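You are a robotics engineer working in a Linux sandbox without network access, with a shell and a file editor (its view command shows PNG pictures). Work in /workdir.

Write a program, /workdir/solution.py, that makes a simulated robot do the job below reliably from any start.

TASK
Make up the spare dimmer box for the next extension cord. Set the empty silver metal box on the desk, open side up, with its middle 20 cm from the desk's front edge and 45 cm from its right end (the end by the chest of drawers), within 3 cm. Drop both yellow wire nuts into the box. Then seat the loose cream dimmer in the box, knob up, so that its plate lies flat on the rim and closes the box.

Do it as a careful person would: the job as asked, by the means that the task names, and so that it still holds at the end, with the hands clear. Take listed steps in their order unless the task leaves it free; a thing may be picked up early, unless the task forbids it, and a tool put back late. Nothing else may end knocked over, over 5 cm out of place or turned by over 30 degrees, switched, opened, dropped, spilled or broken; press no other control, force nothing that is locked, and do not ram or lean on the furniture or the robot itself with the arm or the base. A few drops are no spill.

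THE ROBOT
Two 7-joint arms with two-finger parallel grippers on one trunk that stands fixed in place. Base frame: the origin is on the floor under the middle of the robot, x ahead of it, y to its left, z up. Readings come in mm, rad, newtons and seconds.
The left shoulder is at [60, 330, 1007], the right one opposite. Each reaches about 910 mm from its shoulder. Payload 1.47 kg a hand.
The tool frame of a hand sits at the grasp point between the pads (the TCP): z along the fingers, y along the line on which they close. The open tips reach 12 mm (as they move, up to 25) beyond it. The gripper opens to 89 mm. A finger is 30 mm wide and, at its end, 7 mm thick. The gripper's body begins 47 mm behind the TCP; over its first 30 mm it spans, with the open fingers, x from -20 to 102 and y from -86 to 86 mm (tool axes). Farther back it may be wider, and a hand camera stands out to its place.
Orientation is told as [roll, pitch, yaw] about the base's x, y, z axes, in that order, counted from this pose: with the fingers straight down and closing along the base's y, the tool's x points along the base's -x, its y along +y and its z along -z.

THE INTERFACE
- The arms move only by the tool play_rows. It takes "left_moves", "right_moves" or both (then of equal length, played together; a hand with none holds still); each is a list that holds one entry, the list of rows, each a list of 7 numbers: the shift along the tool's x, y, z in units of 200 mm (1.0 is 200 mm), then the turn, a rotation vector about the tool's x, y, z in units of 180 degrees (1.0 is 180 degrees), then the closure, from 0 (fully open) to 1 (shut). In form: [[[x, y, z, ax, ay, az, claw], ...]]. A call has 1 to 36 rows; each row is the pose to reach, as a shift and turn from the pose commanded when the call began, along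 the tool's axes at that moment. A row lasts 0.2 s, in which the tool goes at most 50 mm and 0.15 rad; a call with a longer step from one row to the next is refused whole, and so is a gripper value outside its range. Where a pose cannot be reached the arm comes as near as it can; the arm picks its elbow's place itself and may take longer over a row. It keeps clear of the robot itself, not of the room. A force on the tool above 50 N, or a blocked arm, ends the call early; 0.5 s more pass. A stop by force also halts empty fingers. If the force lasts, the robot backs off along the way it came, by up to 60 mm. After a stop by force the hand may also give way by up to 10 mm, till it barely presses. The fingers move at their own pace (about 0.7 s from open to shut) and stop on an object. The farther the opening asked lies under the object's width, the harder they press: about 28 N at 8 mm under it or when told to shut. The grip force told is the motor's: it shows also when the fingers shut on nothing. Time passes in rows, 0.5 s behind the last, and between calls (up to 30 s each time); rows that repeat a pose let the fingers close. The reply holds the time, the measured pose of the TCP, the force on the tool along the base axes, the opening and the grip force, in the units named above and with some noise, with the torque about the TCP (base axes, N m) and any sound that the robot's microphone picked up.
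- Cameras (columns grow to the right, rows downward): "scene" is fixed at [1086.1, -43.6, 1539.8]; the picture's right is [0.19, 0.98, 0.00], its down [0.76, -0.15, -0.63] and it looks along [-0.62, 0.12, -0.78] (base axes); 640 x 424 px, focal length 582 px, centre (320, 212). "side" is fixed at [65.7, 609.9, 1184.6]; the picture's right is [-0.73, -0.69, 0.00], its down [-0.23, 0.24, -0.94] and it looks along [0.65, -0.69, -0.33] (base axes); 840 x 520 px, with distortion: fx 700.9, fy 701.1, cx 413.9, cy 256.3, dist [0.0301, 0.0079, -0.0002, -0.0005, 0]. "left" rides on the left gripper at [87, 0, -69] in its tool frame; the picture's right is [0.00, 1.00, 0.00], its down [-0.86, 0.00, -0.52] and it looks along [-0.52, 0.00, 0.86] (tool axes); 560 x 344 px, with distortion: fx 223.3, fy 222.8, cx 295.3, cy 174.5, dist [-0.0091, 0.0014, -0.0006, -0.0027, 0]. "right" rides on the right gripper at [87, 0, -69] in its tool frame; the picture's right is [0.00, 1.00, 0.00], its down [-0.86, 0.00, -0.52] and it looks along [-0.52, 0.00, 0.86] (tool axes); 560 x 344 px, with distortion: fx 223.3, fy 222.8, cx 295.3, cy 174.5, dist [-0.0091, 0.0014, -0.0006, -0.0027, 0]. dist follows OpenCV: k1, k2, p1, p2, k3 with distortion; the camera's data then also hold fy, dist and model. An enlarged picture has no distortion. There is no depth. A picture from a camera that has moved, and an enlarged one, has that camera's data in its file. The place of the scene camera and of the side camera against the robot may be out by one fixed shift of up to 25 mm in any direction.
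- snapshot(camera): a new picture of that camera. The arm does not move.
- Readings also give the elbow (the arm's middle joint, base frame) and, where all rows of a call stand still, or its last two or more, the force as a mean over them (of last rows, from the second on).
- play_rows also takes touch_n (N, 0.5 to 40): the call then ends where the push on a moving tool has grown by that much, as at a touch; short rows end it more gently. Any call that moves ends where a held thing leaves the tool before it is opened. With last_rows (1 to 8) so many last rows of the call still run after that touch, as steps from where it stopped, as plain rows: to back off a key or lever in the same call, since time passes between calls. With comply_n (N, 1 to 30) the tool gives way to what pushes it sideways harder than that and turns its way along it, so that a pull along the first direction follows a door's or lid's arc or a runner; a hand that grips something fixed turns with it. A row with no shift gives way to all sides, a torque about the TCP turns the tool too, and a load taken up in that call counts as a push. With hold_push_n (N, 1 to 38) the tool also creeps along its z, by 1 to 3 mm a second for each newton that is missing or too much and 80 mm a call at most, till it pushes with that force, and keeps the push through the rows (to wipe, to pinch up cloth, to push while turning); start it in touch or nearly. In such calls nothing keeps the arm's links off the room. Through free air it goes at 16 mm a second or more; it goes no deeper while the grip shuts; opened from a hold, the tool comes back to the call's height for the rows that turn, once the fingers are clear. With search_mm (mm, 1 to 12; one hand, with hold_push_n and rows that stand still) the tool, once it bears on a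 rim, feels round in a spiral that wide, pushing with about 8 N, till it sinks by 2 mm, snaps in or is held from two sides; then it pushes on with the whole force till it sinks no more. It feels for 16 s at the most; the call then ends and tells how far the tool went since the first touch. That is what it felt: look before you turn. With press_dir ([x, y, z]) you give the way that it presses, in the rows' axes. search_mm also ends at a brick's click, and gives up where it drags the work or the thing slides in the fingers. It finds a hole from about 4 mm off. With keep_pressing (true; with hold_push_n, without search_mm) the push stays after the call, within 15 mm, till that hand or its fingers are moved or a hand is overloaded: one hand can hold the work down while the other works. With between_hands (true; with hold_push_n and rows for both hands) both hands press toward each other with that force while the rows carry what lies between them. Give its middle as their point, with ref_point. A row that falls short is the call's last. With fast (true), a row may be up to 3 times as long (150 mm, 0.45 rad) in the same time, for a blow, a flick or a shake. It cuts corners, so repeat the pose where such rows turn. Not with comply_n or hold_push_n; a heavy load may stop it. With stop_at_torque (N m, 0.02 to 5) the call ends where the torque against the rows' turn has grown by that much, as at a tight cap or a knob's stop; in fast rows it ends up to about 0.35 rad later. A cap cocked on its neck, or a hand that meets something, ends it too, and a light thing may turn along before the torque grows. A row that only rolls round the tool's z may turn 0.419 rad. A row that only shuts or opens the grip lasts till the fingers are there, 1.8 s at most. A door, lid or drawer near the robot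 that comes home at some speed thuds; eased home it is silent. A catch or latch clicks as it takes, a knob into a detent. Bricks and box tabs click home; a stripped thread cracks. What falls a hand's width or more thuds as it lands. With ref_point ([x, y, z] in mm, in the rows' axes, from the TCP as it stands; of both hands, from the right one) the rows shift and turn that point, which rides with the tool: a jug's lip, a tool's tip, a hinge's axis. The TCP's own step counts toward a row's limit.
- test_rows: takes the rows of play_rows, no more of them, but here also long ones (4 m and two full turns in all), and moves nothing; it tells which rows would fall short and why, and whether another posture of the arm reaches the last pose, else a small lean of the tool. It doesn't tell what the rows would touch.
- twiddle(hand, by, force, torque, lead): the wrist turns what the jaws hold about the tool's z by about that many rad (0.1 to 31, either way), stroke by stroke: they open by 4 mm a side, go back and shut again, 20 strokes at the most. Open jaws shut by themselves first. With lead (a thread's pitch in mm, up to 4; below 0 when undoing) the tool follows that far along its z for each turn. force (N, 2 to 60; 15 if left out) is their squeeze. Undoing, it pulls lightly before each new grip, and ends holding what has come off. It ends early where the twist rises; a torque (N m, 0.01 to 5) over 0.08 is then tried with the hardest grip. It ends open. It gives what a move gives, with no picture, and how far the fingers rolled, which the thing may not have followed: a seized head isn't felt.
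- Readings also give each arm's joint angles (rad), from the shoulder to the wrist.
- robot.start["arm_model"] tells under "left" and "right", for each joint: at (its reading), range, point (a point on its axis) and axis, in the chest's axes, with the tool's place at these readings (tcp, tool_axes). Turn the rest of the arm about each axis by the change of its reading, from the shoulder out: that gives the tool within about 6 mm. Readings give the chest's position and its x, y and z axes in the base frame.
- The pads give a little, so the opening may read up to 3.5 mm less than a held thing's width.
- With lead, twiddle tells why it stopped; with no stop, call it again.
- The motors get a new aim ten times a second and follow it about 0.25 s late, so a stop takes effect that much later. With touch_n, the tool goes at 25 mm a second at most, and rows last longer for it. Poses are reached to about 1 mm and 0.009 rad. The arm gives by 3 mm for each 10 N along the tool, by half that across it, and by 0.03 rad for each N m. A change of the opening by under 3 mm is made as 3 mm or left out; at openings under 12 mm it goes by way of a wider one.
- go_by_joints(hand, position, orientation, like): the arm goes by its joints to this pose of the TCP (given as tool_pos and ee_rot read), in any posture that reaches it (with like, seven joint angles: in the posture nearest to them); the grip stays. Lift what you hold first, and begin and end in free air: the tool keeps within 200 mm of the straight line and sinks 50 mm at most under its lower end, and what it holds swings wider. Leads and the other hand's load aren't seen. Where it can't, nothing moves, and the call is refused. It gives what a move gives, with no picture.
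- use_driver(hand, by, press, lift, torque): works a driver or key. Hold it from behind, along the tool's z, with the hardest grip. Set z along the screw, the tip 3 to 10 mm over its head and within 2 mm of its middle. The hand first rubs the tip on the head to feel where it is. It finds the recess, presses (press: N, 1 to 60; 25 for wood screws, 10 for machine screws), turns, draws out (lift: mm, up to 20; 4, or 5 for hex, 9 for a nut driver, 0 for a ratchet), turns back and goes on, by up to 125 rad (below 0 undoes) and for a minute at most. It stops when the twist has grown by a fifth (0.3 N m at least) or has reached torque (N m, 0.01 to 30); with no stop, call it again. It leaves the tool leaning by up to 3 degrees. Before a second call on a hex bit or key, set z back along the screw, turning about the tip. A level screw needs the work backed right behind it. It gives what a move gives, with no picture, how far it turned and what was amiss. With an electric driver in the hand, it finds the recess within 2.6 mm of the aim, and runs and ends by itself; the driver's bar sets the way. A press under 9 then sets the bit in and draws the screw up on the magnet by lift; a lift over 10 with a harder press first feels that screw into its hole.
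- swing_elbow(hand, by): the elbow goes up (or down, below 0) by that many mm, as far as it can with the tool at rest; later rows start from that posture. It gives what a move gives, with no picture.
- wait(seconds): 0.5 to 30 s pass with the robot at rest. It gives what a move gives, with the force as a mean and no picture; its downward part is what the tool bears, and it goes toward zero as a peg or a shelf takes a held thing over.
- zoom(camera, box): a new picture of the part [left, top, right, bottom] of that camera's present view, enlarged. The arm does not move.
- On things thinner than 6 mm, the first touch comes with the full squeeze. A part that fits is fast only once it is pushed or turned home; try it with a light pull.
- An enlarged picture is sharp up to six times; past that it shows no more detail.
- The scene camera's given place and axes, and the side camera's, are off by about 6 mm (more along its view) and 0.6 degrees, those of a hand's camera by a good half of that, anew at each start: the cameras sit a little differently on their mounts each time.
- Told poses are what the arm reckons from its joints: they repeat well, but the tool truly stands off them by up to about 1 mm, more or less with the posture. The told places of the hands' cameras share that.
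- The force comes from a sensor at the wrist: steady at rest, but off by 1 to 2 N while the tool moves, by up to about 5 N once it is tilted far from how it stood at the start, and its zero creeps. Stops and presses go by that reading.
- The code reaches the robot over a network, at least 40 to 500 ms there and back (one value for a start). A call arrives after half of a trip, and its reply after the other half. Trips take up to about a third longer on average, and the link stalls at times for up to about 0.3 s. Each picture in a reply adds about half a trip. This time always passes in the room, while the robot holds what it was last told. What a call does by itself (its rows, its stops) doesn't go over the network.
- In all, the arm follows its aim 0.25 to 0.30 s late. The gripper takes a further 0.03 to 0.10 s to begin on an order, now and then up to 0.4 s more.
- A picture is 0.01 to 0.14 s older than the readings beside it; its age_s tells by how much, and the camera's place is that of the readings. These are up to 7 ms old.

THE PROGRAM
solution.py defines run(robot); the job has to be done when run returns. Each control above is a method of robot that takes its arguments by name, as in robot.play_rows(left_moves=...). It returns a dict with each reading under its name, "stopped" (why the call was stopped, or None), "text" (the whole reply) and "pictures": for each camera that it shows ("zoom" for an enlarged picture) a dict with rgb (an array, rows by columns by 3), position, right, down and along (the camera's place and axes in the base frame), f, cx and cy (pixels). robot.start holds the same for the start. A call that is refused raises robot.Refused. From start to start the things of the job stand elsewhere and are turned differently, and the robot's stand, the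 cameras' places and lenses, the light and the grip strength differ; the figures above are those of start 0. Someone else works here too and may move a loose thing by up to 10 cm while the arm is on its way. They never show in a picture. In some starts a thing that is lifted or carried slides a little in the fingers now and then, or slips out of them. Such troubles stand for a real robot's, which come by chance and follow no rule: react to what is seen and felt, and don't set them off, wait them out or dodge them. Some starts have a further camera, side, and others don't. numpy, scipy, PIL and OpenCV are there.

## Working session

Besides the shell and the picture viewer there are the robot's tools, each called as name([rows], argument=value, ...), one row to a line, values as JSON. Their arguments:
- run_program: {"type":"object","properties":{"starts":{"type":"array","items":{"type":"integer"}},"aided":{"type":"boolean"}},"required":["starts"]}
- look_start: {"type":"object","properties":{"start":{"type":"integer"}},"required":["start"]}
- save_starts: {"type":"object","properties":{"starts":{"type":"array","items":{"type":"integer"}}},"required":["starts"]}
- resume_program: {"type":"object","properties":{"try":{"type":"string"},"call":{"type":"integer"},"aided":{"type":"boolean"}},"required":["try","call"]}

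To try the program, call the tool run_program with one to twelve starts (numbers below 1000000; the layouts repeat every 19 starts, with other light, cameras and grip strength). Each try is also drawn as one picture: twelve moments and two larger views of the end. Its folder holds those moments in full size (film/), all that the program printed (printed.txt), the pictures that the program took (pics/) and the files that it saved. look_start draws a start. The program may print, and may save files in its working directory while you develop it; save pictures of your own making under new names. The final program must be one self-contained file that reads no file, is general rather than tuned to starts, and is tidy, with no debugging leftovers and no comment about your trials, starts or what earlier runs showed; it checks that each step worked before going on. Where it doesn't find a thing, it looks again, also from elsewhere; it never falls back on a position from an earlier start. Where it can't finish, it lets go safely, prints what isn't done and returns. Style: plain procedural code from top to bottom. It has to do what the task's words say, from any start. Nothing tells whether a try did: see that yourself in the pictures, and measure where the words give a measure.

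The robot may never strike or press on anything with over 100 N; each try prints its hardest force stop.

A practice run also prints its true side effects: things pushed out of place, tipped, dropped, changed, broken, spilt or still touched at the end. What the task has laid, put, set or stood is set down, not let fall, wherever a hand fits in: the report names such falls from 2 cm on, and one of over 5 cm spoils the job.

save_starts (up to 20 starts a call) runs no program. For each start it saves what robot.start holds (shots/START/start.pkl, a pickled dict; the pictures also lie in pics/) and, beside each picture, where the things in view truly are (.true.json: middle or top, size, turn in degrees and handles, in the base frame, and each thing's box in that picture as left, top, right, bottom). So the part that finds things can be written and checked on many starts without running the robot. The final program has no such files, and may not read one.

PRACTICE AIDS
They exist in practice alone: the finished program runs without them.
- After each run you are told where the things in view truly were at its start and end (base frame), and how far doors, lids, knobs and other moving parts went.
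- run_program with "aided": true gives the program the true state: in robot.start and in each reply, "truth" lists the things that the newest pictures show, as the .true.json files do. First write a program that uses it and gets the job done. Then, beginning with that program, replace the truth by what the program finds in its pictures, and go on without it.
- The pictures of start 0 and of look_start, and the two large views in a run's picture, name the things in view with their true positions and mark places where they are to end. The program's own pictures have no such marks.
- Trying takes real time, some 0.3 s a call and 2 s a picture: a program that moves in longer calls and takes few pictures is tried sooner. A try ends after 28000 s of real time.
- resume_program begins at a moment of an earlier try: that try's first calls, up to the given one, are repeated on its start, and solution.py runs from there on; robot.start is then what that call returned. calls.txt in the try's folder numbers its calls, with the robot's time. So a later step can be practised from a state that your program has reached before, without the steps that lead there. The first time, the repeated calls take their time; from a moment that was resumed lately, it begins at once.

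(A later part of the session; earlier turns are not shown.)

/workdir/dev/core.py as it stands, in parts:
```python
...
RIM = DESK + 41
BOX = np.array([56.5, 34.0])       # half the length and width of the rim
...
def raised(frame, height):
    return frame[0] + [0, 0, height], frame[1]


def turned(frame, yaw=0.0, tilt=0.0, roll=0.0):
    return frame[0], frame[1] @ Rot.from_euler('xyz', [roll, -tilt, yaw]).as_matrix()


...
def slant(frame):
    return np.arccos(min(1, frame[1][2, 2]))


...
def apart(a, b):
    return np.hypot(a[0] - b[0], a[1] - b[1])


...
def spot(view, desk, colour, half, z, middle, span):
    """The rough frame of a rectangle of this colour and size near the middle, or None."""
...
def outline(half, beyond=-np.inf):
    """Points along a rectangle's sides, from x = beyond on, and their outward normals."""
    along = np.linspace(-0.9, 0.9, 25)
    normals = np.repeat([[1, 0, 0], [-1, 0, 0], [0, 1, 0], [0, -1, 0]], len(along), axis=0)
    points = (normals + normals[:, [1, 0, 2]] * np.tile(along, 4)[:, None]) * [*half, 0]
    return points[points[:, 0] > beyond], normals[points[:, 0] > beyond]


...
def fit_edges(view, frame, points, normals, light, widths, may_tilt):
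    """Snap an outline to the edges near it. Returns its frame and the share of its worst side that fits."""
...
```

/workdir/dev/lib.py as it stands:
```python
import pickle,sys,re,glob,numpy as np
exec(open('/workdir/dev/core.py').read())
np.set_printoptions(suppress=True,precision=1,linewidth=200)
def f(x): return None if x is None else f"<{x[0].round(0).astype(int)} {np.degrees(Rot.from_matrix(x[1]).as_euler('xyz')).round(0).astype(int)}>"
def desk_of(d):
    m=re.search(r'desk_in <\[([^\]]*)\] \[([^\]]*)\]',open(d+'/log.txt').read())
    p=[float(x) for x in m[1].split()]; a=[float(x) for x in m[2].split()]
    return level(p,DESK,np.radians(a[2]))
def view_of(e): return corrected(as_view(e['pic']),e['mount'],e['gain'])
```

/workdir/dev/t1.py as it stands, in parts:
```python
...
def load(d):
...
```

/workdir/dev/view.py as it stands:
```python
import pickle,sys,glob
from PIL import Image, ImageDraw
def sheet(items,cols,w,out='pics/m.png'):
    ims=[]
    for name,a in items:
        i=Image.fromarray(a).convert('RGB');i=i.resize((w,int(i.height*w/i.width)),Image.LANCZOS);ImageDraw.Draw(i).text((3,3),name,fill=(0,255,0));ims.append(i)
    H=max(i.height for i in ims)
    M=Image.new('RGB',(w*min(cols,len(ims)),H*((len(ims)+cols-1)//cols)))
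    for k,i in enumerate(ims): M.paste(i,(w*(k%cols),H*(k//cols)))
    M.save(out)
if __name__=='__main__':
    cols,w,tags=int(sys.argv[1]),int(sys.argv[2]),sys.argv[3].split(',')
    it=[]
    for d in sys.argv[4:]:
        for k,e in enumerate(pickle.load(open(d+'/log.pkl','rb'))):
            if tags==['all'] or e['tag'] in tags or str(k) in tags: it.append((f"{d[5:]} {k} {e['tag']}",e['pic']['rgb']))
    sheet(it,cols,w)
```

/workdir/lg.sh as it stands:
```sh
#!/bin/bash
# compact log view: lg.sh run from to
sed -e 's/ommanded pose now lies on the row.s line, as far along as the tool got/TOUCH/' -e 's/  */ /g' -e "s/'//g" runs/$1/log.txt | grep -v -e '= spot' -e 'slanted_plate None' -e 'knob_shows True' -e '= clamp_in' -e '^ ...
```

run_program(starts=[0,1,4,6,9,16,17,2,3,13,12,18], aided=true)

```text
start 0: the program ran to its end; ended at 190 s after 113 calls; force stops 0; side effects: none; picture: runs/019_start0/film.png
truly, at the start (base frame, mm): galvanized metal box middle [682.0, 225.0, 780.0], turned -90.0 degrees; desk front strip top [600.0, 450.0, 760.0], turned -90.0 degrees; yellow wire nut middle [677.0, 327.0, 769.0], turned -146.0 degrees; yellow wire nut middle [467.0, -262.0, 769.0], turned 0.0 degrees; cream dimmer middle [652.0, -223.0, 773.0], turned -171.0 degrees; clamp strap middle [682.0, 166.0, 785.0], slid to 0.1 (shut 2.0, open 0.0); cream dimmer knob middle [652.0, -223.0, 794.0], turned to 0.0 degrees (shut 0.0, open 300.0); spare dimmer lead middle [722.0, -201.0, 762.0]; spare dimmer lead middle [725.0, -222.0, 762.0]
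truly, at the end (base frame, mm): galvanized metal box middle [665.0, 31.0, 780.0], turned 0.0 degrees; desk front strip top [600.0, 450.0, 760.0], turned -90.0 degrees; yellow wire nut middle [689.0, 41.0, 772.0], turned -143.0 degrees; yellow wire nut middle [691.0, 22.0, 772.0], turned -1.0 degrees; cream dimmer middle [658.0, 31.0, 793.0], turned 0.0 degrees; second plate screw middle [617.0, 31.0, 806.0], turned to 0.0 degrees (shut 1080.0, open 0.0); cream dimmer knob middle [658.0, 31.0, 814.0], turned to 0.0 degrees (shut 0.0, open 300.0); spare dimmer lead middle [628.0, 51.0, 772.0]
truly, parts that move: clamp strap slides from 2 (shut) to 0 (open) mm: 0.1 at the start, 0.1 to 0.1 on the way, 0.1 at the end; cream dimmer knob turns from 0 (shut) to 300 (open) degrees: 0 at the start, 0 to 0 on the way, 0 at the end; first plate screw turns from 1080 (shut) to 0 (open) degrees: -0 at the start, -0 to -0 on the way, -0 at the end; second plate screw turns from 1080 (shut) to 0 (open) degrees: -0 at the start, -0 to -0 on the way, 0 at the end; near clamp screw turns from 720 (shut) to 0 (open) degrees: -0 at the start, -0 to -0 on the way, 0 at the end; far clamp screw turns from 720 (shut) to 0 (open) degrees: -0 at the start, -0 to -0 on the way, 0 at the end; wire stripper handle turns from 0 (shut) to 18 (open) degrees: 0 at the start, 0 to 0 on the way, 0 at the end; spinner wheel turns from 0 (shut) to 360 (open) degrees: -0 at the start, -0 to -0 on the way, -0 at the end
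Done: the box is in its place, with both wire nuts in it and the dimmer seated.

start 1: the program ran to its end; ended at 276 s after 166 calls; force stops 0; side effects: none; picture: runs/019_start1/film.png
truly, at the start (base frame, mm): galvanized metal box middle [570.0, 327.0, 780.0], turned -90.0 degrees; desk front strip top [550.0, 400.0, 760.0], turned -90.0 degrees; yellow wire nut middle [438.0, 42.0, 769.0], turned 113.0 degrees; yellow wire nut middle [565.0, 98.0, 769.0], turned -9.0 degrees; cream dimmer middle [635.0, -387.0, 773.0], turned -77.0 degrees; near clamp screw middle [559.0, 268.0, 787.0], turned to -0.0 degrees (shut 720.0, open 0.0); clamp strap middle [570.0, 268.0, 785.0], slid to 0.1 (shut 2.0, open 0.0); far clamp screw middle [582.0, 268.0, 787.0], turned to -0.0 degrees (shut 720.0, open 0.0)
truly, at the end (base frame, mm): galvanized metal box middle [619.0, -20.0, 780.0], turned -3.0 degrees; desk front strip top [550.0, 400.0, 760.0], turned -90.0 degrees; yellow wire nut middle [644.0, -32.0, 772.0], turned 109.0 degrees; yellow wire nut middle [654.0, -13.0, 772.0], turned -29.0 degrees; cream dimmer middle [590.0, -87.0, 773.0], turned -3.0 degrees; second plate screw middle [548.0, -85.0, 786.0], turned to -0.0 degrees (shut 1080.0, open 0.0); cream dimmer knob middle [590.0, -87.0, 794.0], turned to 0.0 degrees (shut 0.0, open 300.0); spare dimmer lead middle [517.0, -94.0, 762.0]; spare dimmer lead middle [518.0, -73.0, 762.0]; first plate screw middle [631.0, -89.0, 786.0], turned to -0.0 degrees (shut 1080.0, open 0.0)
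truly, parts that move: near clamp screw turns from 720 (shut) to 0 (open) degrees: -0 at the start, -0 to -0 on the way, 0 at the end; clamp strap slides from 2 (shut) to 0 (open) mm: 0.1 at the start, 0.1 to 0.1 on the way, 0.1 at the end; far clamp screw turns from 720 (shut) to 0 (open) degrees: -0 at the start, -0 to -0 on the way, 0 at the end; cream dimmer knob turns from 0 (shut) to 300 (open) degrees: 0 at the start, 0 to 0 on the way, 0 at the end; second plate screw turns from 1080 (shut) to 0 (open) degrees: -0 at the start, -0 to -0 on the way, -0 at the end; first plate screw turns from 1080 (shut) to 0 (open) degrees: -0 at the start, -0 to -0 on the way, -0 at the end; wire stripper handle turns from 0 (shut) to 18 (open) degrees: 0 at the start, 0 to 0 on the way, 0 at the end; spinner wheel turns from 0 (shut) to 360 (open) degrees: -0 at the start, -0 to -0 on the way, -0 at the end
Stopped, as dev limit. Not done: seat the dimmer.

start 4: the program ran to its end; ended at 164 s after 111 calls; force stops 0; side effects: none; picture: runs/019_start4/film.png
truly, at the start (base frame, mm): galvanized metal box middle [640.0, 383.0, 780.0], turned -90.0 degrees; desk front strip top [600.0, 350.0, 760.0], turned -90.0 degrees; yellow wire nut middle [517.0, -41.0, 769.0], turned 115.0 degrees; yellow wire nut middle [504.0, -3.0, 769.0], turned -40.0 degrees; cream dimmer middle [657.0, -375.0, 773.0], turned 6.0 degrees; clamp strap middle [640.0, 324.0, 785.0], slid to 0.1 (shut 2.0, open 0.0)
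truly, at the end (base frame, mm): galvanized metal box middle [665.0, -63.0, 780.0], turned 0.0 degrees; desk front strip top [600.0, 350.0, 760.0], turned -90.0 degrees; yellow wire nut middle [690.0, -73.0, 772.0], turned 110.0 degrees; yellow wire nut middle [688.0, -53.0, 772.0], turned -50.0 degrees; cream dimmer middle [658.0, -63.0, 793.0], turned 0.0 degrees; second plate screw middle [616.0, -63.0, 806.0], turned to -0.0 degrees (shut 1080.0, open 0.0); cream dimmer knob middle [658.0, -63.0, 814.0], turned to 0.0 degrees (shut 0.0, open 300.0); spare dimmer lead middle [627.0, -83.0, 772.0]
truly, parts that move: clamp strap slides from 2 (shut) to 0 (open) mm: 0.1 at the start, 0.1 to 0.1 on the way, 0.1 at the end; cream dimmer knob turns from 0 (shut) to 300 (open) degrees: 0 at the start, 0 to 0 on the way, 0 at the end; second plate screw turns from 1080 (shut) to 0 (open) degrees: -0 at the start, -0 to -0 on the way, -0 at the end; first plate screw turns from 1080 (shut) to 0 (open) degrees: -0 at the start, -0 to -0 on the way, 0 at the end; wire stripper handle turns from 0 (shut) to 18 (open) degrees: 0 at the start, 0 to 0 on the way, 0 at the end; near clamp screw turns from 720 (shut) to 0 (open) degrees: -0 at the start, -0 to -0 on the way, 0 at the end; far clamp screw turns from 720 (shut) to 0 (open) degrees: -0 at the start, -0 to -0 on the way, 0 at the end; near clamp screw turns from 720 (shut) to 0 (open) degrees: -0 at the start, -0 to -0 on the way, 0 at the end
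Done: the box is in its place, with both wire nuts in it and the dimmer seated.

start 6: the program ran to its end; ended at 207 s after 134 calls; force stops 0; side effects: none; picture: runs/019_start6/film.png
truly, at the start (base frame, mm): galvanized metal box middle [705.0, 344.0, 780.0], turned -90.0 degrees; desk front strip top [600.0, 350.0, 760.0], turned -90.0 degrees; yellow wire nut middle [502.0, 261.0, 769.0], turned 18.0 degrees; yellow wire nut middle [550.0, -39.0, 769.0], turned 43.0 degrees; cream dimmer middle [604.0, -220.0, 773.0], turned -41.0 degrees; spare dimmer lead middle [542.0, -181.0, 762.0]; spare dimmer lead middle [556.0, -165.0, 762.0]; cream dimmer knob middle [604.0, -220.0, 794.0], turned to 0.0 degrees (shut 0.0, open 300.0); first plate screw middle [635.0, -247.0, 786.0], turned to -0.0 degrees (shut 1080.0, open 0.0)
truly, at the end (base frame, mm): galvanized metal box middle [666.0, -66.0, 780.0], turned 0.0 degrees; desk front strip top [600.0, 350.0, 760.0], turned -90.0 degrees; yellow wire nut middle [690.0, -55.0, 772.0], turned 16.0 degrees; yellow wire nut middle [692.0, -74.0, 772.0], turned 45.0 degrees; cream dimmer middle [633.0, -98.0, 814.0], turned -1.0 degrees; spare dimmer lead middle [560.0, -107.0, 797.0]; cream dimmer knob middle [633.0, -98.0, 835.0], turned to 0.0 degrees (shut 0.0, open 300.0); spare dimmer lead middle [561.0, -87.0, 797.0]; first plate screw middle [674.0, -98.0, 827.0], turned to -0.0 degrees (shut 1080.0, open 0.0)
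truly, parts that move: cream dimmer knob turns from 0 (shut) to 300 (open) degrees: 0 at the start, 0 to 0 on the way, 0 at the end; first plate screw turns from 1080 (shut) to 0 (open) degrees: -0 at the start, -0 to -0 on the way, -0 at the end; second plate screw turns from 1080 (shut) to 0 (open) degrees: -0 at the start, -0 to -0 on the way, -0 at the end; near clamp screw turns from 720 (shut) to 0 (open) degrees: -0 at the start, -0 to -0 on the way, 0 at the end; clamp strap slides from 2 (shut) to 0 (open) mm: 0.1 at the start, 0.1 to 0.1 on the way, 0.1 at the end; far clamp screw turns from 720 (shut) to 0 (open) degrees: -0 at the start, -0 to -0 on the way, 0 at the end; near clamp screw turns from 720 (shut) to 0 (open) degrees: -0 at the start, -0 to -0 on the way, 0 at the end; near clamp screw turns from 720 (shut) to 0 (open) degrees: 0 at the start, 0 to 0 on the way, 0 at the end
Stopped, as no metal box was found standing open side up. Not done: seat the dimmer.

start 9: the program ran to its end; ended at 203 s after 133 calls; force stops 0; side effects: none; picture: runs/019_start9/film.png
truly, at the start (base frame, mm): galvanized metal box middle [657.0, 190.0, 780.0], turned -90.0 degrees; desk front strip top [600.0, 400.0, 760.0], turned -90.0 degrees; yellow wire nut middle [522.0, 144.0, 769.0], turned 19.0 degrees; yellow wire nut middle [472.0, -330.0, 769.0], turned -7.0 degrees; cream dimmer middle [582.0, -389.0, 773.0], turned -27.0 degrees; spare dimmer lead middle [522.0, -347.0, 762.0]; second plate screw middle [545.0, -370.0, 786.0], turned to -0.0 degrees (shut 1080.0, open 0.0); spare dimmer lead middle [512.0, -365.0, 762.0]; cream dimmer knob middle [582.0, -389.0, 794.0], turned to 0.0 degrees (shut 0.0, open 300.0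); first plate screw middle [619.0, -408.0, 786.0], turned to -0.0 degrees (shut 1080.0, open 0.0); near clamp screw middle [646.0, 131.0, 787.0], turned to -0.0 degrees (shut 720.0, open 0.0); clamp strap middle [657.0, 131.0, 785.0], slid to 0.1 (shut 2.0, open 0.0); short screwdriver middle [790.0, -218.0, 769.0], turned -82.0 degrees; far clamp screw middle [669.0, 131.0, 787.0], turned to -0.0 degrees (shut 720.0, open 0.0)
truly, at the end (base frame, mm): galvanized metal box middle [665.0, -15.0, 780.0], turned 0.0 degrees; desk front strip top [600.0, 400.0, 760.0], turned -90.0 degrees; yellow wire nut middle [689.0, -4.0, 772.0], turned 18.0 degrees; yellow wire nut middle [689.0, -23.0, 772.0], turned -11.0 degrees; cream dimmer middle [629.0, -32.0, 814.0], turned 3.0 degrees; second plate screw middle [587.0, -34.0, 827.0], turned to 0.0 degrees (shut 1080.0, open 0.0); spare dimmer lead middle [558.0, -47.0, 797.0]; cream dimmer knob middle [629.0, -32.0, 835.0], turned to 0.0 degrees (shut 0.0, open 300.0); spare dimmer lead middle [556.0, -26.0, 797.0]
truly, parts that move: second plate screw turns from 1080 (shut) to 0 (open) degrees: -0 at the start, -0 to -0 on the way, 0 at the end; cream dimmer knob turns from 0 (shut) to 300 (open) degrees: 0 at the start, 0 to 0 on the way, 0 at the end; first plate screw turns from 1080 (shut) to 0 (open) degrees: -0 at the start, -0 to -0 on the way, 0 at the end; near clamp screw turns from 720 (shut) to 0 (open) degrees: -0 at the start, -0 to -0 on the way, 0 at the end; clamp strap slides from 2 (shut) to 0 (open) mm: 0.1 at the start, 0.1 to 0.1 on the way, 0.1 at the end; far clamp screw turns from 720 (shut) to 0 (open) degrees: -0 at the start, -0 to -0 on the way, 0 at the end
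Stopped, as no metal box was found standing open side up. Not done: seat the dimmer.

start 16: the program ran to its end; ended at 198 s after 124 calls; force stops 0; side effects: none; picture: runs/019_start16/film.png
truly, at the start (base frame, mm): galvanized metal box middle [736.0, 269.0, 780.0], turned -90.0 degrees; desk front strip top [650.0, 450.0, 760.0], turned -90.0 degrees; yellow wire nut middle [558.0, 4.0, 769.0], turned -27.0 degrees; yellow wire nut middle [519.0, 182.0, 769.0], turned -38.0 degrees; cream dimmer middle [618.0, -153.0, 773.0], turned 43.0 degrees; second plate screw middle [588.0, -181.0, 786.0], turned to -0.0 degrees (shut 1080.0, open 0.0); cream dimmer knob middle [618.0, -153.0, 794.0], turned to 0.0 degrees (shut 0.0, open 300.0); spare dimmer lead middle [558.0, -195.0, 762.0]; spare dimmer lead middle [572.0, -210.0, 762.0]; first plate screw middle [648.0, -125.0, 786.0], turned to -0.0 degrees (shut 1080.0, open 0.0)
truly, at the end (base frame, mm): galvanized metal box middle [717.0, 32.0, 780.0], turned 1.0 degrees; desk front strip top [650.0, 450.0, 760.0], turned -90.0 degrees; yellow wire nut middle [741.0, 23.0, 772.0], turned -25.0 degrees; yellow wire nut middle [740.0, 42.0, 772.0], turned -41.0 degrees; cream dimmer middle [710.0, 32.0, 793.0], turned 1.0 degrees
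truly, parts that move: second plate screw turns from 1080 (shut) to 0 (open) degrees: -0 at the start, -0 to -0 on the way, -0 at the end; cream dimmer knob turns from 0 (shut) to 300 (open) degrees: 0 at the start, 0 to 0 on the way, 0 at the end; first plate screw turns from 1080 (shut) to 0 (open) degrees: -0 at the start, -0 to -0 on the way, 0 at the end; near clamp screw turns from 720 (shut) to 0 (open) degrees: -0 at the start, -0 to -0 on the way, 0 at the end; clamp strap slides from 2 (shut) to 0 (open) mm: 0.1 at the start, 0.1 to 0.1 on the way, 0.1 at the end; far clamp screw turns from 720 (shut) to 0 (open) degrees: -0 at the start, -0 to -0 on the way, 0 at the end; wire stripper handle turns from 0 (shut) to 18 (open) degrees: 0 at the start, 0 to 0 on the way, 0 at the end
Done: the box is in its place, with both wire nuts in it and the dimmer seated.

start 17: the program ran to its end; ended at 205 s after 135 calls; force stops 0; side effects: none; picture: runs/019_start17/film.png
truly, at the start (base frame, mm): galvanized metal box middle [600.0, 311.0, 780.0], turned -90.0 degrees; desk front strip top [550.0, 450.0, 760.0], turned -90.0 degrees; yellow wire nut middle [430.0, 142.0, 769.0], turned -107.0 degrees; yellow wire nut middle [488.0, -15.0, 769.0], turned -142.0 degrees; cream dimmer middle [575.0, -228.0, 773.0], turned -15.0 degrees; cream dimmer knob middle [575.0, -228.0, 794.0], turned to 0.0 degrees (shut 0.0, open 300.0); near clamp screw middle [589.0, 252.0, 787.0], turned to -0.0 degrees (shut 720.0, open 0.0); spare dimmer lead middle [507.0, -199.0, 762.0]; clamp strap middle [600.0, 252.0, 785.0], slid to 0.1 (shut 2.0, open 0.0); far clamp screw middle [612.0, 252.0, 787.0], turned to -0.0 degrees (shut 720.0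, open 0.0); spare dimmer lead middle [502.0, -219.0, 762.0]; short screwdriver middle [740.0, -168.0, 769.0], turned -82.0 degrees; string light bundle middle [796.0, 38.0, 782.0], turned -78.0 degrees
truly, at the end (base frame, mm): galvanized metal box middle [617.0, 33.0, 780.0], turned -1.0 degrees; desk front strip top [550.0, 450.0, 760.0], turned -90.0 degrees; yellow wire nut middle [641.0, 43.0, 772.0], turned -115.0 degrees; yellow wire nut middle [641.0, 24.0, 772.0], turned -139.0 degrees; cream dimmer middle [610.0, 33.0, 793.0], turned -1.0 degrees; second plate screw middle [568.0, 34.0, 806.0], turned to 0.0 degrees (shut 1080.0, open 0.0); cream dimmer knob middle [610.0, 33.0, 814.0], turned to 0.0 degrees (shut 0.0, open 300.0); spare dimmer lead middle [580.0, 53.0, 772.0]
truly, parts that move: cream dimmer knob turns from 0 (shut) to 300 (open) degrees: 0 at the start, 0 to 0 on the way, 0 at the end; near clamp screw turns from 720 (shut) to 0 (open) degrees: -0 at the start, -0 to -0 on the way, 0 at the end; clamp strap slides from 2 (shut) to 0 (open) mm: 0.1 at the start, 0.1 to 0.1 on the way, 0.1 at the end; far clamp screw turns from 720 (shut) to 0 (open) degrees: -0 at the start, -0 to -0 on the way, 0 at the end; first plate screw turns from 1080 (shut) to 0 (open) degrees: -0 at the start, -0 to -0 on the way, -0 at the end; second plate screw turns from 1080 (shut) to 0 (open) degrees: -0 at the start, -0 to -0 on the way, 0 at the end; wire stripper handle turns from 0 (shut) to 18 (open) degrees: 0 at the start, 0 to 0 on the way, 0 at the end
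Done: the box is in its place, with both wire nuts in it and the dimmer seated.

start 2: the program ran to its end; ended at 180 s after 111 calls; force stops 0; side effects: none; picture: runs/019_start2/film.png
truly, at the start (base frame, mm): galvanized metal box middle [700.0, 213.0, 780.0], turned -90.0 degrees; desk front strip top [600.0, 350.0, 760.0], turned -90.0 degrees; yellow wire nut middle [525.0, -26.0, 769.0], turned 124.0 degrees; yellow wire nut middle [479.0, -7.0, 769.0], turned -81.0 degrees; cream dimmer middle [620.0, -431.0, 773.0], turned 41.0 degrees; cream dimmer knob middle [620.0, -431.0, 794.0], turned to 0.0 degrees (shut 0.0, open 300.0); spare dimmer lead middle [558.0, -471.0, 762.0]
truly, at the end (base frame, mm): galvanized metal box middle [666.0, -69.0, 780.0], turned -1.0 degrees; desk front strip top [600.0, 350.0, 760.0], turned -90.0 degrees; yellow wire nut middle [688.0, -79.0, 772.0], turned 128.0 degrees; yellow wire nut middle [690.0, -60.0, 772.0], turned -75.0 degrees; cream dimmer middle [659.0, -69.0, 793.0], turned -1.0 degrees; second plate screw middle [618.0, -69.0, 806.0], turned to 0.0 degrees (shut 1080.0, open 0.0); cream dimmer knob middle [659.0, -69.0, 814.0], turned to 0.0 degrees (shut 0.0, open 300.0)
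truly, parts that move: cream dimmer knob turns from 0 (shut) to 300 (open) degrees: 0 at the start, 0 to 0 on the way, 0 at the end; clamp strap slides from 2 (shut) to 0 (open) mm: 0.1 at the start, 0.1 to 0.1 on the way, 0.1 at the end; first plate screw turns from 1080 (shut) to 0 (open) degrees: -0 at the start, -0 to -0 on the way, 0 at the end; second plate screw turns from 1080 (shut) to 0 (open) degrees: -0 at the start, -0 to -0 on the way, 0 at the end; near clamp screw turns from 720 (shut) to 0 (open) degrees: -0 at the start, -0 to -0 on the way, 0 at the end; far clamp screw turns from 720 (shut) to 0 (open) degrees: -0 at the start, -0 to -0 on the way, 0 at the end; wire stripper handle turns from 0 (shut) to 18 (open) degrees: 0 at the start, 0 to 0 on the way, 0 at the end
Done: the box is in its place, with both wire nuts in it and the dimmer seated.

start 3: the program ran to its end; ended at 105 s after 74 calls; force stops 0; side effects: none; picture: runs/019_start3/film.png
truly, at the start (base frame, mm): galvanized metal box middle [563.0, 323.0, 780.0], turned -90.0 degrees; desk front strip top [550.0, 450.0, 760.0], turned -90.0 degrees; yellow wire nut middle [667.0, 139.0, 769.0], turned -48.0 degrees; yellow wire nut middle [447.0, -249.0, 769.0], turned 70.0 degrees; cream dimmer middle [650.0, -321.0, 773.0], turned 97.0 degrees; near clamp screw middle [552.0, 264.0, 787.0], turned to -0.0 degrees (shut 720.0, open 0.0); clamp strap middle [563.0, 264.0, 785.0], slid to 0.1 (shut 2.0, open 0.0); far clamp screw middle [575.0, 264.0, 787.0], turned to -0.0 degrees (shut 720.0, open 0.0); cream dimmer knob middle [650.0, -321.0, 794.0], turned to 0.0 degrees (shut 0.0, open 300.0); short screwdriver middle [740.0, -168.0, 769.0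], turned -82.0 degrees; spare dimmer lead middle [648.0, -395.0, 762.0]; spare dimmer lead middle [669.0, -392.0, 762.0]
truly, at the end (base frame, mm): galvanized metal box middle [683.0, 127.0, 794.0], turned -35.0 degrees; desk front strip top [550.0, 450.0, 760.0], turned -90.0 degrees; yellow wire nut middle [666.0, 139.0, 769.0], turned -48.0 degrees; yellow wire nut middle [447.0, -249.0, 769.0], turned 70.0 degrees; cream dimmer middle [650.0, -321.0, 773.0], turned 97.0 degrees; cream dimmer knob middle [650.0, -321.0, 794.0], turned to 0.0 degrees (shut 0.0, open 300.0); first plate screw middle [645.0, -280.0, 786.0], turned to -0.0 degrees (shut 1080.0, open 0.0); second plate screw middle [655.0, -362.0, 786.0], turned to -0.0 degrees (shut 1080.0, open 0.0); spare dimmer lead middle [648.0, -395.0, 762.0]; spare dimmer lead middle [669.0, -392.0, 762.0]
truly, parts that move: near clamp screw turns from 720 (shut) to 0 (open) degrees: -0 at the start, -0 to -0 on the way, 0 at the end; clamp strap slides from 2 (shut) to 0 (open) mm: 0.1 at the start, 0.1 to 0.1 on the way, 0.1 at the end; far clamp screw turns from 720 (shut) to 0 (open) degrees: -0 at the start, -0 to -0 on the way, 0 at the end; cream dimmer knob turns from 0 (shut) to 300 (open) degrees: 0 at the start, 0 to 0 on the way, 0 at the end; first plate screw turns from 1080 (shut) to 0 (open) degrees: -0 at the start, -0 to -0 on the way, -0 at the end; second plate screw turns from 1080 (shut) to 0 (open) degrees: -0 at the start, -0 to -0 on the way, -0 at the end; wire stripper handle turns from 0 (shut) to 18 (open) degrees: 0 at the start, 0 to 0 on the way, 0 at the end; white dimmer knob turns from 0 (shut) to 300 (open) degrees: 0 at the start, 0 to 0 on the way, 0 at the end
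Stopped, as no metal box was found standing open side up. Not done: set the box in its place; drop both wire nuts into the box; seat the dimmer.

start 13: the program ran to its end; ended at 145 s after 82 calls; force stops 0; side effects: none; picture: runs/019_start13/film.png
truly, at the start (base frame, mm): galvanized metal box middle [722.0, 193.0, 780.0], turned -90.0 degrees; desk front strip top [650.0, 400.0, 760.0], turned -90.0 degrees; yellow wire nut middle [698.0, 293.0, 769.0], turned -1.0 degrees; yellow wire nut middle [736.0, 91.0, 769.0], turned 24.0 degrees; cream dimmer middle [571.0, -285.0, 773.0], turned 126.0 degrees; first plate screw middle [547.0, -251.0, 786.0], turned to -0.0 degrees (shut 1080.0, open 0.0); cream dimmer knob middle [571.0, -285.0, 794.0], turned to 0.0 degrees (shut 0.0, open 300.0); second plate screw middle [595.0, -319.0, 786.0], turned to -0.0 degrees (shut 1080.0, open 0.0); spare dimmer lead middle [622.0, -338.0, 762.0]; spare dimmer lead middle [605.0, -350.0, 762.0]; near clamp screw middle [711.0, 134.0, 787.0], turned to -0.0 degrees (shut 720.0, open 0.0); clamp strap middle [722.0, 134.0, 785.0], slid to 0.1 (shut 2.0, open 0.0); far clamp screw middle [734.0, 134.0, 787.0], turned to -0.0 degrees (shut 720.0, open 0.0); short screwdriver middle [840.0, -218.0, 769.0], turned -82.0 degrees
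truly, at the end (base frame, mm): galvanized metal box middle [768.0, 66.0, 790.0], turned -36.0 degrees; desk front strip top [650.0, 400.0, 760.0], turned -90.0 degrees; yellow wire nut middle [698.0, 293.0, 769.0], turned -1.0 degrees; yellow wire nut middle [733.0, 93.0, 769.0], turned 23.0 degrees; cream dimmer middle [571.0, -285.0, 773.0], turned 126.0 degrees; cream dimmer knob middle [571.0, -285.0, 794.0], turned to 0.0 degrees (shut 0.0, open 300.0); first plate screw middle [547.0, -251.0, 786.0], turned to -0.0 degrees (shut 1080.0, open 0.0); second plate screw middle [595.0, -319.0, 786.0], turned to -0.0 degrees (shut 1080.0, open 0.0); spare dimmer lead middle [605.0, -350.0, 762.0]; spare dimmer lead middle [622.0, -338.0, 762.0]
truly, parts that move: first plate screw turns from 1080 (shut) to 0 (open) degrees: -0 at the start, -0 to -0 on the way, -0 at the end; cream dimmer knob turns from 0 (shut) to 300 (open) degrees: 0 at the start, 0 to 0 on the way, 0 at the end; second plate screw turns from 1080 (shut) to 0 (open) degrees: -0 at the start, -0 to -0 on the way, -0 at the end; near clamp screw turns from 720 (shut) to 0 (open) degrees: -0 at the start, -0 to -0 on the way, 0 at the end; clamp strap slides from 2 (shut) to 0 (open) mm: 0.1 at the start, 0.1 to 0.1 on the way, 0.1 at the end; far clamp screw turns from 720 (shut) to 0 (open) degrees: -0 at the start, -0 to -0 on the way, 0 at the end
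Stopped, as no metal box was found standing open side up. Not done: set the box in its place; drop both wire nuts into the box; seat the dimmer.

start 12: the program ran to its end; ended at 141 s after 83 calls; force stops 0; side effects: none; picture: runs/019_start12/film.png
truly, at the start (base frame, mm): galvanized metal box middle [743.0, 233.0, 780.0], turned -90.0 degrees; desk front strip top [650.0, 450.0, 760.0], turned -90.0 degrees; yellow wire nut middle [712.0, 131.0, 769.0], turned 157.0 degrees; yellow wire nut middle [517.0, 102.0, 769.0], turned -131.0 degrees; cream dimmer middle [738.0, -233.0, 773.0], turned 103.0 degrees
truly, at the end (base frame, mm): galvanized metal box middle [731.0, 146.0, 791.0], turned -36.0 degrees; desk front strip top [650.0, 450.0, 760.0], turned -90.0 degrees; yellow wire nut middle [709.0, 128.0, 769.0], turned 156.0 degrees; yellow wire nut middle [517.0, 102.0, 769.0], turned -131.0 degrees; cream dimmer middle [738.0, -233.0, 773.0], turned 103.0 degrees; cream dimmer knob middle [738.0, -233.0, 794.0], turned to 0.0 degrees (shut 0.0, open 300.0); second plate screw middle [747.0, -274.0, 786.0], turned to -0.0 degrees (shut 1080.0, open 0.0); first plate screw middle [729.0, -193.0, 786.0], turned to -0.0 degrees (shut 1080.0, open 0.0)
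truly, parts that move: cream dimmer knob turns from 0 (shut) to 300 (open) degrees: 0 at the start, 0 to 0 on the way, 0 at the end; first plate screw turns from 1080 (shut) to 0 (open) degrees: -0 at the start, -0 to -0 on the way, -0 at the end; second plate screw turns from 1080 (shut) to 0 (open) degrees: -0 at the start, -0 to -0 on the way, -0 at the end; near clamp screw turns from 720 (shut) to 0 (open) degrees: -0 at the start, -0 to -0 on the way, 0 at the end; clamp strap slides from 2 (shut) to 0 (open) mm: 0.1 at the start, 0.1 to 0.1 on the way, 0.1 at the end; far clamp screw turns from 720 (shut) to 0 (open) degrees: -0 at the start, -0 to -0 on the way, 0 at the end; near clamp screw turns from 720 (shut) to 0 (open) degrees: 0 at the start, 0 to 0 on the way, 0 at the end; white dimmer knob turns from 0 (shut) to 300 (open) degrees: 0 at the start, 0 to 0 on the way, 0 at the end
Stopped, as no metal box was found standing open side up. Not done: set the box in its place; drop both wire nuts into the box; seat the dimmer.

start 18: the program ran to its end; ended at 138 s after 93 calls; force stops 0; side effects: none; picture: runs/019_start18/film.png
truly, at the start (base frame, mm): galvanized metal box middle [680.0, 352.0, 780.0], turned -90.0 degrees; desk front strip top [650.0, 400.0, 760.0], turned -90.0 degrees; yellow wire nut middle [530.0, 115.0, 769.0], turned -45.0 degrees; yellow wire nut middle [645.0, 71.0, 769.0], turned -61.0 degrees; cream dimmer middle [569.0, -149.0, 773.0], turned -96.0 degrees; cream dimmer knob middle [569.0, -149.0, 794.0], turned to 0.0 degrees (shut 0.0, open 300.0); clamp strap middle [680.0, 293.0, 785.0], slid to 0.1 (shut 2.0, open 0.0); spare dimmer lead middle [566.0, -76.0, 762.0]; spare dimmer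 lead middle [587.0, -78.0, 762.0]
truly, at the end (base frame, mm): galvanized metal box middle [677.0, 89.0, 789.0], turned -34.0 degrees; desk front strip top [650.0, 400.0, 760.0], turned -90.0 degrees; yellow wire nut middle [530.0, 115.0, 769.0], turned -45.0 degrees; yellow wire nut middle [639.0, 68.0, 769.0], turned -67.0 degrees; cream dimmer middle [569.0, -149.0, 773.0], turned -96.0 degrees; first plate screw middle [565.0, -190.0, 786.0], turned to -0.0 degrees (shut 1080.0, open 0.0); cream dimmer knob middle [569.0, -149.0, 794.0], turned to 0.0 degrees (shut 0.0, open 300.0); second plate screw middle [573.0, -108.0, 786.0], turned to -0.0 degrees (shut 1080.0, open 0.0); spare dimmer lead middle [566.0, -76.0, 762.0]; spare dimmer lead middle [587.0, -78.0, 762.0]
truly, parts that move: cream dimmer knob turns from 0 (shut) to 300 (open) degrees: 0 at the start, 0 to 0 on the way, 0 at the end; clamp strap slides from 2 (shut) to 0 (open) mm: 0.1 at the start, 0.1 to 0.1 on the way, 0.1 at the end; first plate screw turns from 1080 (shut) to 0 (open) degrees: -0 at the start, -0 to -0 on the way, -0 at the end; second plate screw turns from 1080 (shut) to 0 (open) degrees: -0 at the start, -0 to -0 on the way, -0 at the end; near clamp screw turns from 720 (shut) to 0 (open) degrees: -0 at the start, -0 to -0 on the way, 0 at the end; far clamp screw turns from 720 (shut) to 0 (open) degrees: -0 at the start, -0 to -0 on the way, 0 at the end; wire stripper handle turns from 0 (shut) to 18 (open) degrees: 0 at the start, 0 to 0 on the way, 0 at the end; spinner wheel turns from 0 (shut) to 360 (open) degrees: -0 at the start, -0 to -0 on the way, -0 at the end
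Stopped, as no metal box was found standing open side up. Not done: set the box in its place; drop both wire nuts into the box; seat the dimmer.
```

```bash
cd /workdir && cat > fl.sh <<'E'
#!/bin/bash
n=$(./lg.sh $1 | grep -n FAULT | head -1 | cut -d: -f1); W=260 ./lg.sh $1 $((n+${2:-0})) $((n+${3:-30})) | sed -e 's/(yel[^)]*), //g' | cut -c1-150
E
chmod +x fl.sh; grep -c tip_back runs/019_start{0,1,2,4}/log.txt; for s in 6 9; do ./fl.sh 019_start$s 3 12; done; ./fl.sh 019_start1 3 62; python - <<'E'
import pickle,sys
sys.path.insert(0,'dev')
from view import sheet
it=[]
for s in (3,13,12,18):
    L=pickle.load(open(f'runs/019_start{s}/log.pkl','rb'))
    import numpy as np
    c=[(np.hypot(*(np.array(e['pic']['position'])[:2]-t['centre'][:2])),k,e,t) for k,e in enumerate(L) if e['tag']=='inspect_box' for t in e['truth'] if t['name'][:3]=='gal' and t['tilt']>3]
    if c: _,k,e,t=min(c,key=lambda x:x[0]); it.append((f"{s} {k} t{t['tilt']}",e['pic']['rgb']))
for s in (6,9):
    L=pickle.load(open(f'runs/019_start{s}/log.pkl','rb'))
    e=[e for e in L if e['tag']=='inspect_dimmer'][-1]; it.append((str(s),e['pic']['rgb']))
sheet(it,3,480)
E
```

```text
runs/019_start0/log.txt:0
runs/019_start1/log.txt:0
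runs/019_start2/log.txt:0
runs/019_start4/log.txt:0
85  LOOK 26 settle_dimmer [(gal, [666, -66, 780], 0, 0), (cre, [633, -98, 814], -1, 0)]
86  = fit_edges (<[667.4 -67.6 801.3] [ 6.8 23.3 4.2]>, 0.00)
87  = settle_dimmer False
88  LOOK 27 inspect_dimmer [(gal, [666, -66, 780], 0, 0), (cre, [633, -98, 814], -1, 0)]
89  = fit_edges (<[630.4 -96.8 819. ] [-9.3 24.6 -2.6]>, 0.04)
90  = fit_edges (<[628.7 -98.4 814.9] [ 0. 0. -0.7]>, 0.00)
91  = lay_flat None
92  LOOK 28 inspect_box [(gal, [666, -66, 780], 0, 0), (cre, [633, -98, 814], -1, 0)]
93  = fit_edges (<[657. -64.8 801.5] [-0. 0. -0.2]>, 0.16)
94  LOOK 29 surveys [(gal, [666, -66, 780], 0, 0), (cre, [633, -98, 814], -1, 0)]
86  LOOK 27 settle_dimmer [(gal, [665, -15, 780], 0, 0), (cre, [629, -32, 814], 3, 0)]
87  = fit_edges (<[661.3 -16. 803.4] [ 3.6 11.2 2.2]>, 0.12)
88  = settle_dimmer False
89  LOOK 28 inspect_dimmer [(gal, [665, -15, 780], 0, 0), (cre, [629, -32, 814], 3, 0)]
90  = fit_edges (<[624.8 -34.8 809.1] [-5.3 26.3 -2.1]>, 0.00)
91  = fit_edges (<[622.9 -37. 800.1] [0. 0. 3.2]>, 0.00)
92  = lay_flat None
93  LOOK 29 inspect_box [(gal, [665, -15, 780], 0, 0), (cre, [629, -32, 814], 3, 0)]
94  LOOK 30 surveys [(gal, [665, -15, 780], 0, 0), (cre, [629, -32, 814], 3, 0)]
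95  LOOK 31 inspect_box [(gal, [665, -15, 780], 0, 0), (cre, [629, -32, 814], 3, 0)]
85  LOOK 26 settle_dimmer [(gal, [615, -18, 780], -1, 0), (cre, [585, -89, 773], -1, 0)]
86  = fit_edges (<[604.1 -12.4 802.1] [ 0.4 -11.1 -1.3]>, 0.04)
87  = settle_dimmer False
88  LOOK 27 inspect_dimmer [(gal, [615, -18, 780], -1, 0), (cre, [585, -89, 773], -1, 0)]
89  = fit_edges (<[584.6 -88.5 783.7] [ 0.8 -0.1 -1.5]>, 1.00)
90  = fit_edges (<[584.6 -88.4 783.7] [ 0. -0. -1.5]>, 1.00)
91  = lay_flat None
92  LOOK 28 inspect_box [(gal, [615, -18, 780], -1, 0), (cre, [585, -89, 773], -1, 0)]
93  = fit_edges (<[607.8 -16.8 800.8] [ 0. -0. -0.9]>, 0.96)
94  = nuts_in_box 2
95  LOOK 29 surveys [(gal, [615, -18, 780], -1, 0), (cre, [585, -89, 773], -1, 0)]
96  LOOK 30 inspect_dimmer [(gal, [615, -18, 780], -1, 0), (cre, [585, -89, 773], -1, 0)]
97  = fit_edges (<[584.8 -88.5 783.9] [ 0.6 -0. -1.5]>, 1.00)
98  = fit_edges (<[584.8 -88.4 783.9] [ 0. 0. -1.5]>, 1.00)
99  = lead_contrast 0.69
100  = lead_contrast -0.00
101  LOOK 31 inspect_box [(gal, [615, -18, 780], -1, 0), (cre, [585, -89, 773], -1, 0)]
102  = fit_edges (<[608. -16.8 800.6] [ 0. -0. -1.]>, 0.92)
103 approach r OK t 149.8 [583.6 -89.1 845.8 0. -0.22 -0.03] e [ 0.3 -0.7 0.1] F [0.1, 0.6, -1.0] o 88.8 
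104  LOOK 32 pick_dimmer [(gal, [615, -18, 780], -1, 0), (cre, [585, -89, 773], -1, 0)]
105  = fit_edges (<[585.1 -88.1 783.8] [ 0. 0. -1.4]>, 0.96)
106 close_on r OK t 153.6 [583.6 -88.9 791.1 -0. -0.22 -0.03] e [ 0.1 -0.8 0.5] F [-0.1, 0.3, -0.5] o 82.1 
107 close_on r OK t 159.4 [583.5 -88.4 792. 0. -0.22 -0.03] e F [-1.7, -0.4, 3.6] o 71.5 
108  = close_on True
109 put_dimmer_in r OK t 161.2 [ 594.8 -127. 830.9 -0.01 -0.22 -0.02] e [ 0.2 -0.1 -1.9] F [0.2, 0.6, -3.4] o 71.5 
110  LOOK 33 held_plate [(gal, [626, -61, 818], -1, 1), (cre, [597, -128, 812], -1, 0)]
111  = fit_edges (<[ 598.6 -123.9 829.1] [-1. -4.6 -0.1]>, 0.24)
112 put_dimmer_in r OK t 163.9 [570.5 -16.4 845.7 0. -0.23 -0.02] e [-0.9 0.1 0.9] F [-0.4, 0.3, -3.8] o 71.5 
113  LOOK 34 put_dimmer_in [(gal, [602, 50, 834], -1, 1), (cre, [573, -18, 827], -1, 0)]
114  = fit_edges (<[609.2 -15.8 799.8] [ 0. -0. 1.9]>, 0.00)
115 put_dimmer_in r OK t 166.1 [583.5 -88.3 845.2 0. -0.22 -0.03] e [ 0. 0.1 -0.8] F [0.0, 0.4, -4.1] o 71.5 
116 set_down r NOT t 171.1 [584.8 -87.8 792.3 0. -0.22 -0.03] e [1.3 0.5 5.1] F [0.2, 0.1, -0.7] [-0.12, 0.03, -0.01] o 71.5 TOUCH 
117 let_go r OK t 172.3 [584.8 -87.8 792.3 0. -0.22 -0.03] e F [0.2, 0.1, -0.4] o 88.8 
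118 let_go r OK t 173.9 [584.9 -87.7 847.5 0. -0.22 -0.03] e [0.1 0.1 0.2] F [0.3, 0.0, -0.3] o 88.8 
119  LOOK 35 settle_dimmer [(gal, [617, -22, 780], -1, 0), (cre, [587, -90, 773], -1, 0)]
120  = fit_edges (<[608.8 -20.1 799. ] [ 0.3 -3.1 -2. ]>, 0.20)
121  = settle_dimmer False
122  LOOK 36 inspect_dimmer [(gal, [617, -22, 780], -1, 0), (cre, [587, -90, 773], -1, 0)]
123  = fit_edges (<[585.9 -88.4 784. ] [ 0.9 -3. -1.5]>, 0.12)
124  = fit_edges (<[586.7 -88.4 783.8] [ 0. -0. -1.8]>, 0.16)
125  = lay_flat None
126  LOOK 37 inspect_box [(gal, [617, -22, 780], -1, 0), (cre, [587, -90, 773], -1, 0)]
127  = fit_edges (<[609.8 -20.7 800.6] [ 0. -0. -1.8]>, 0.88)
128  = nuts_in_box 2
129  LOOK 38 surveys [(gal, [617, -22, 780], -1, 0), (cre, [587, -90, 773], -1, 0)]
130  LOOK 39 inspect_dimmer [(gal, [617, -22, 780], -1, 0), (cre, [587, -90, 773], -1, 0)]
131  = fit_edges (<[584.3 -87.2 787.2] [ -0.2 -10.6 -1.2]>, 0.60)
132  = fit_edges (<[584.3 -87.2 787.2] [ -0.2 -10.6 -1.2]>, 0.56)
133  = lead_contrast 0.59
134  = lead_contrast -0.01
135  LOOK 40 inspect_box [(gal, [617, -22, 780], -1, 0), (cre, [587, -90, 773], -1, 0)]
136  = fit_edges (<[609.7 -20.4 800.9] [ 0. -0. -1.9]>, 0.88)
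137 approach r OK t 190.3 [582.4 -86.8 848.7 0. -0.41 -0.02] e [0.9 0.3 0.1] F [0.1, 0.4, -0.4] o 88.8 
138  LOOK 41 pick_dimmer [(gal, [617, -22, 780], -1, 0), (cre, [587, -90, 773], -1, 0)]
139  = fit_edges (<[586.6 -86.8 794.4] [ -0.1 -10.6 -1.5]>, 0.32)
140 close_on r OK t 193.6 [584.2 -87.4 800.4 -0.01 -0.41 -0.03] e [ 0.3 -0.7 -0.4] F [-0.2, 0.3, -0.7] o 82.1 
141 close_on r OK t 199.4 [584.1 -87.4 800.6 -0.01 -0.41 -0.03] e F [-0.6, 0.8, -0.7] o 72.0 
142  = close_on True
143 put_dimmer_in r OK t 201.4 [ 594.9 -130.3 830.6 -0. -0.21 -0.03] e [ 0.1 0.4 -0.9] F [0.0, 0.3, -3.7] o 72.0 
144  LOOK 42 held_plate [(gal, [624, -65, 805], -2, 11), (cre, [593, -132, 803], -2, 11)]
```

View /workdir/pics/m.png

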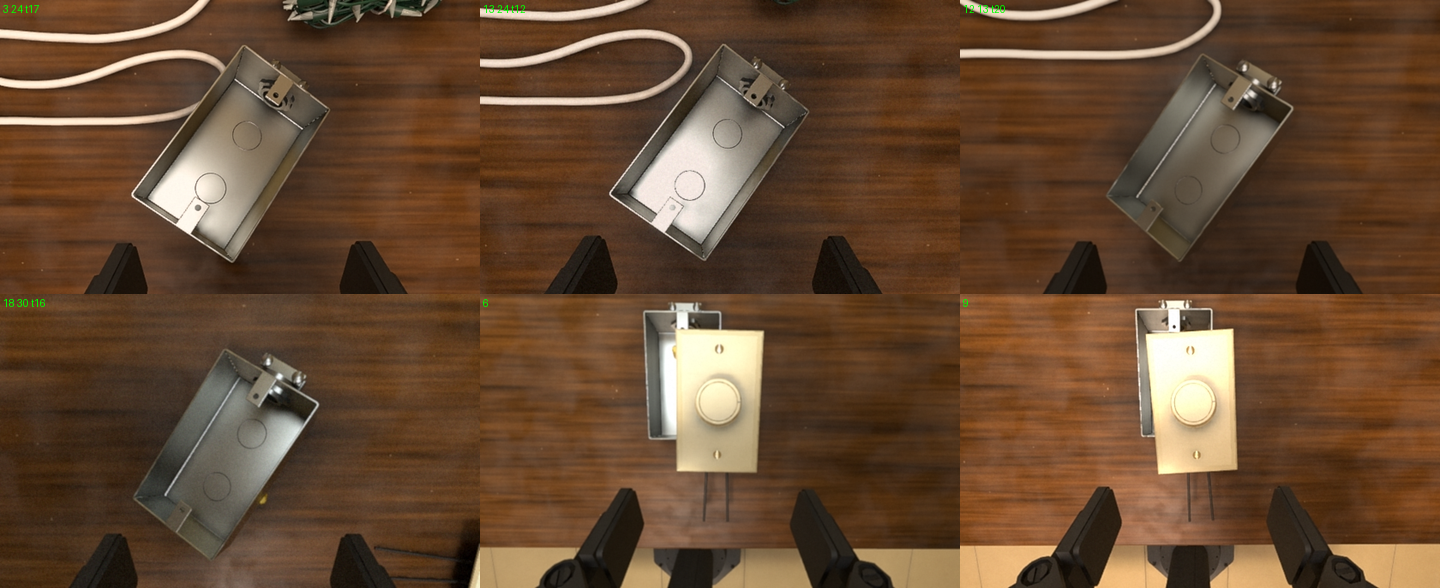

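```bash
cd /workdir && cat > dev/t19.py <<'E'
exec(open('dev/lib.py').read())
import time
for s in (3,13,12,18):
    d=f'runs/019_start{s}'; desk=desk_of(d); L=pickle.load(open(d+'/log.pkl','rb')); n=0; sv=[]
    for k,e in enumerate(L):
        t=[t for t in e['truth'] if t['name'][:3]=='gal' and t['tilt']>3]
        if not t: continue
        t=t[0]; v=view_of(e); place=v['camera'][0]
        if e['tag']=='surveys':
            b=spot(v,desk,is_steel,BOX,RIM,place,(330,400)); sv.append(b and int(apart(b[0],t['centre']))); continue
        if e['tag']!='inspect_box' or n>3: continue
        n+=1
        b=spot(v,desk,is_steel,BOX,RIM,place,(130,150))
        print(s,k,[int(c) for c in t['centre']],t['yaw'],t['tilt'],'off',int(apart(place,t['centre'])),f(b),end=' ')
        if b and apart(b[0],place)<25:
            t0=time.time()
            fits=[fit_edges(v,turned(raised(b,12),0,*a),*outline(BOX),steel_light,[9,5,2.5,1.5],True) for a in product((0,0.28,-0.28),repeat=2)]
            best=max(fits,key=lambda x:x[1]); print(f(best[0]),int(np.degrees(slant(best[0]))),[int(x[1]*100) for x in fits],round(time.time()-t0,1),end='')
        print()
    print(sv)
E
python dev/t19.py
```

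```text
3 11 [683, 127, 794] -35.0 17 off 119 None 
3 15 [683, 127, 794] -35.0 17 off 124 <[706 127 801] [  0   0 -84]> 
3 16 [683, 127, 794] -35.0 17 off 24 <[678 136 801] [  0   0 -21]> 
3 17 [683, 127, 794] -35.0 17 off 7 <[673 129 801] [  0   0 -33]> <[681 128 813] [  0  17 -35]> 16 [88, 88, 12, 88, 88, 20, 88, 88, 8] 0.3
[None, None, 124, None, 5, None, 3, None, None, None, None, None]
13 11 [768, 66, 790] -36.0 12 off 106 <[757  70 801] [  0   0 -33]> 
13 12 [768, 66, 790] -36.0 12 off 12 <[759  71 801] [  0   0 -36]> <[765  69 810] [  0  12 -36]> 11 [84, 84, 84, 84, 84, 84, 12, 4, 0] 0.3
13 14 [768, 66, 790] -36.0 12 off 2 <[760  73 801] [  0   0 -36]> <[765  68 810] [  0  12 -36]> 11 [88, 88, 88, 88, 88, 88, 20, 8, 8] 0.3
13 16 [768, 66, 790] -36.0 12 off 4 <[758  72 801] [  0   0 -36]> <[766  69 810] [  0  12 -36]> 11 [80, 80, 80, 80, 80, 8, 16, 4, 4] 0.3
[2, 2, 3, 1, None, None, 0, 11, 4, 3, None, None]
12 11 [731, 146, 791] -36.0 20 off 115 <[743 151 801] [  0   0 -39]> 
12 12 [731, 146, 791] -36.0 20 off 13 <[731 150 801] [  0   0 -36]> <[728 154 807] [-21   1 -35]> 20 [72, 4, 72, 20, 8, 16, 72, 72, 72] 0.3
12 13 [731, 146, 791] -36.0 20 off 5 <[726 154 801] [  0   0 -36]> <[728 155 808] [-20   0 -35]> 20 [84, 84, 84, 84, 12, 84, 8, 8, 84] 0.3
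12 15 [731, 146, 791] -36.0 20 off 9 <[723 155 801] [  0   0 -36]> <[728 155 807] [-20   0 -35]> 20 [76, 12, 76, 76, 8, 76, 4, 8, 8] 0.3
[7, None, 6, None, 7, None, 8, None, 7, 15, 10, None]
18 11 [677, 89, 789] -34.0 16 off 111 <[689  94 801] [  0   0 -33]> 
18 12 [677, 89, 789] -34.0 16 off 17 <[674  95 801] [  0   0 -33]> <[674  98 807] [-16   0 -34]> 15 [92, 92, 92, 12, 12, 4, 92, 92, 92] 0.3
18 13 [677, 89, 789] -34.0 16 off 7 <[672  97 801] [  0   0 -36]> <[674  98 808] [-16   0 -34]> 15 [88, 88, 88, 88, 8, 88, 12, 12, 88] 0.3
18 15 [677, 89, 789] -34.0 16 off 8 <[670  98 801] [  0   0 -36]> <[674  98 808] [-16   0 -34]> 15 [88, 88, 88, 88, 8, 88, 12, 12, 12] 0.3
[10, 5, 11, 8, 13, None, 16, 4, 12, 12, 13, None]
```

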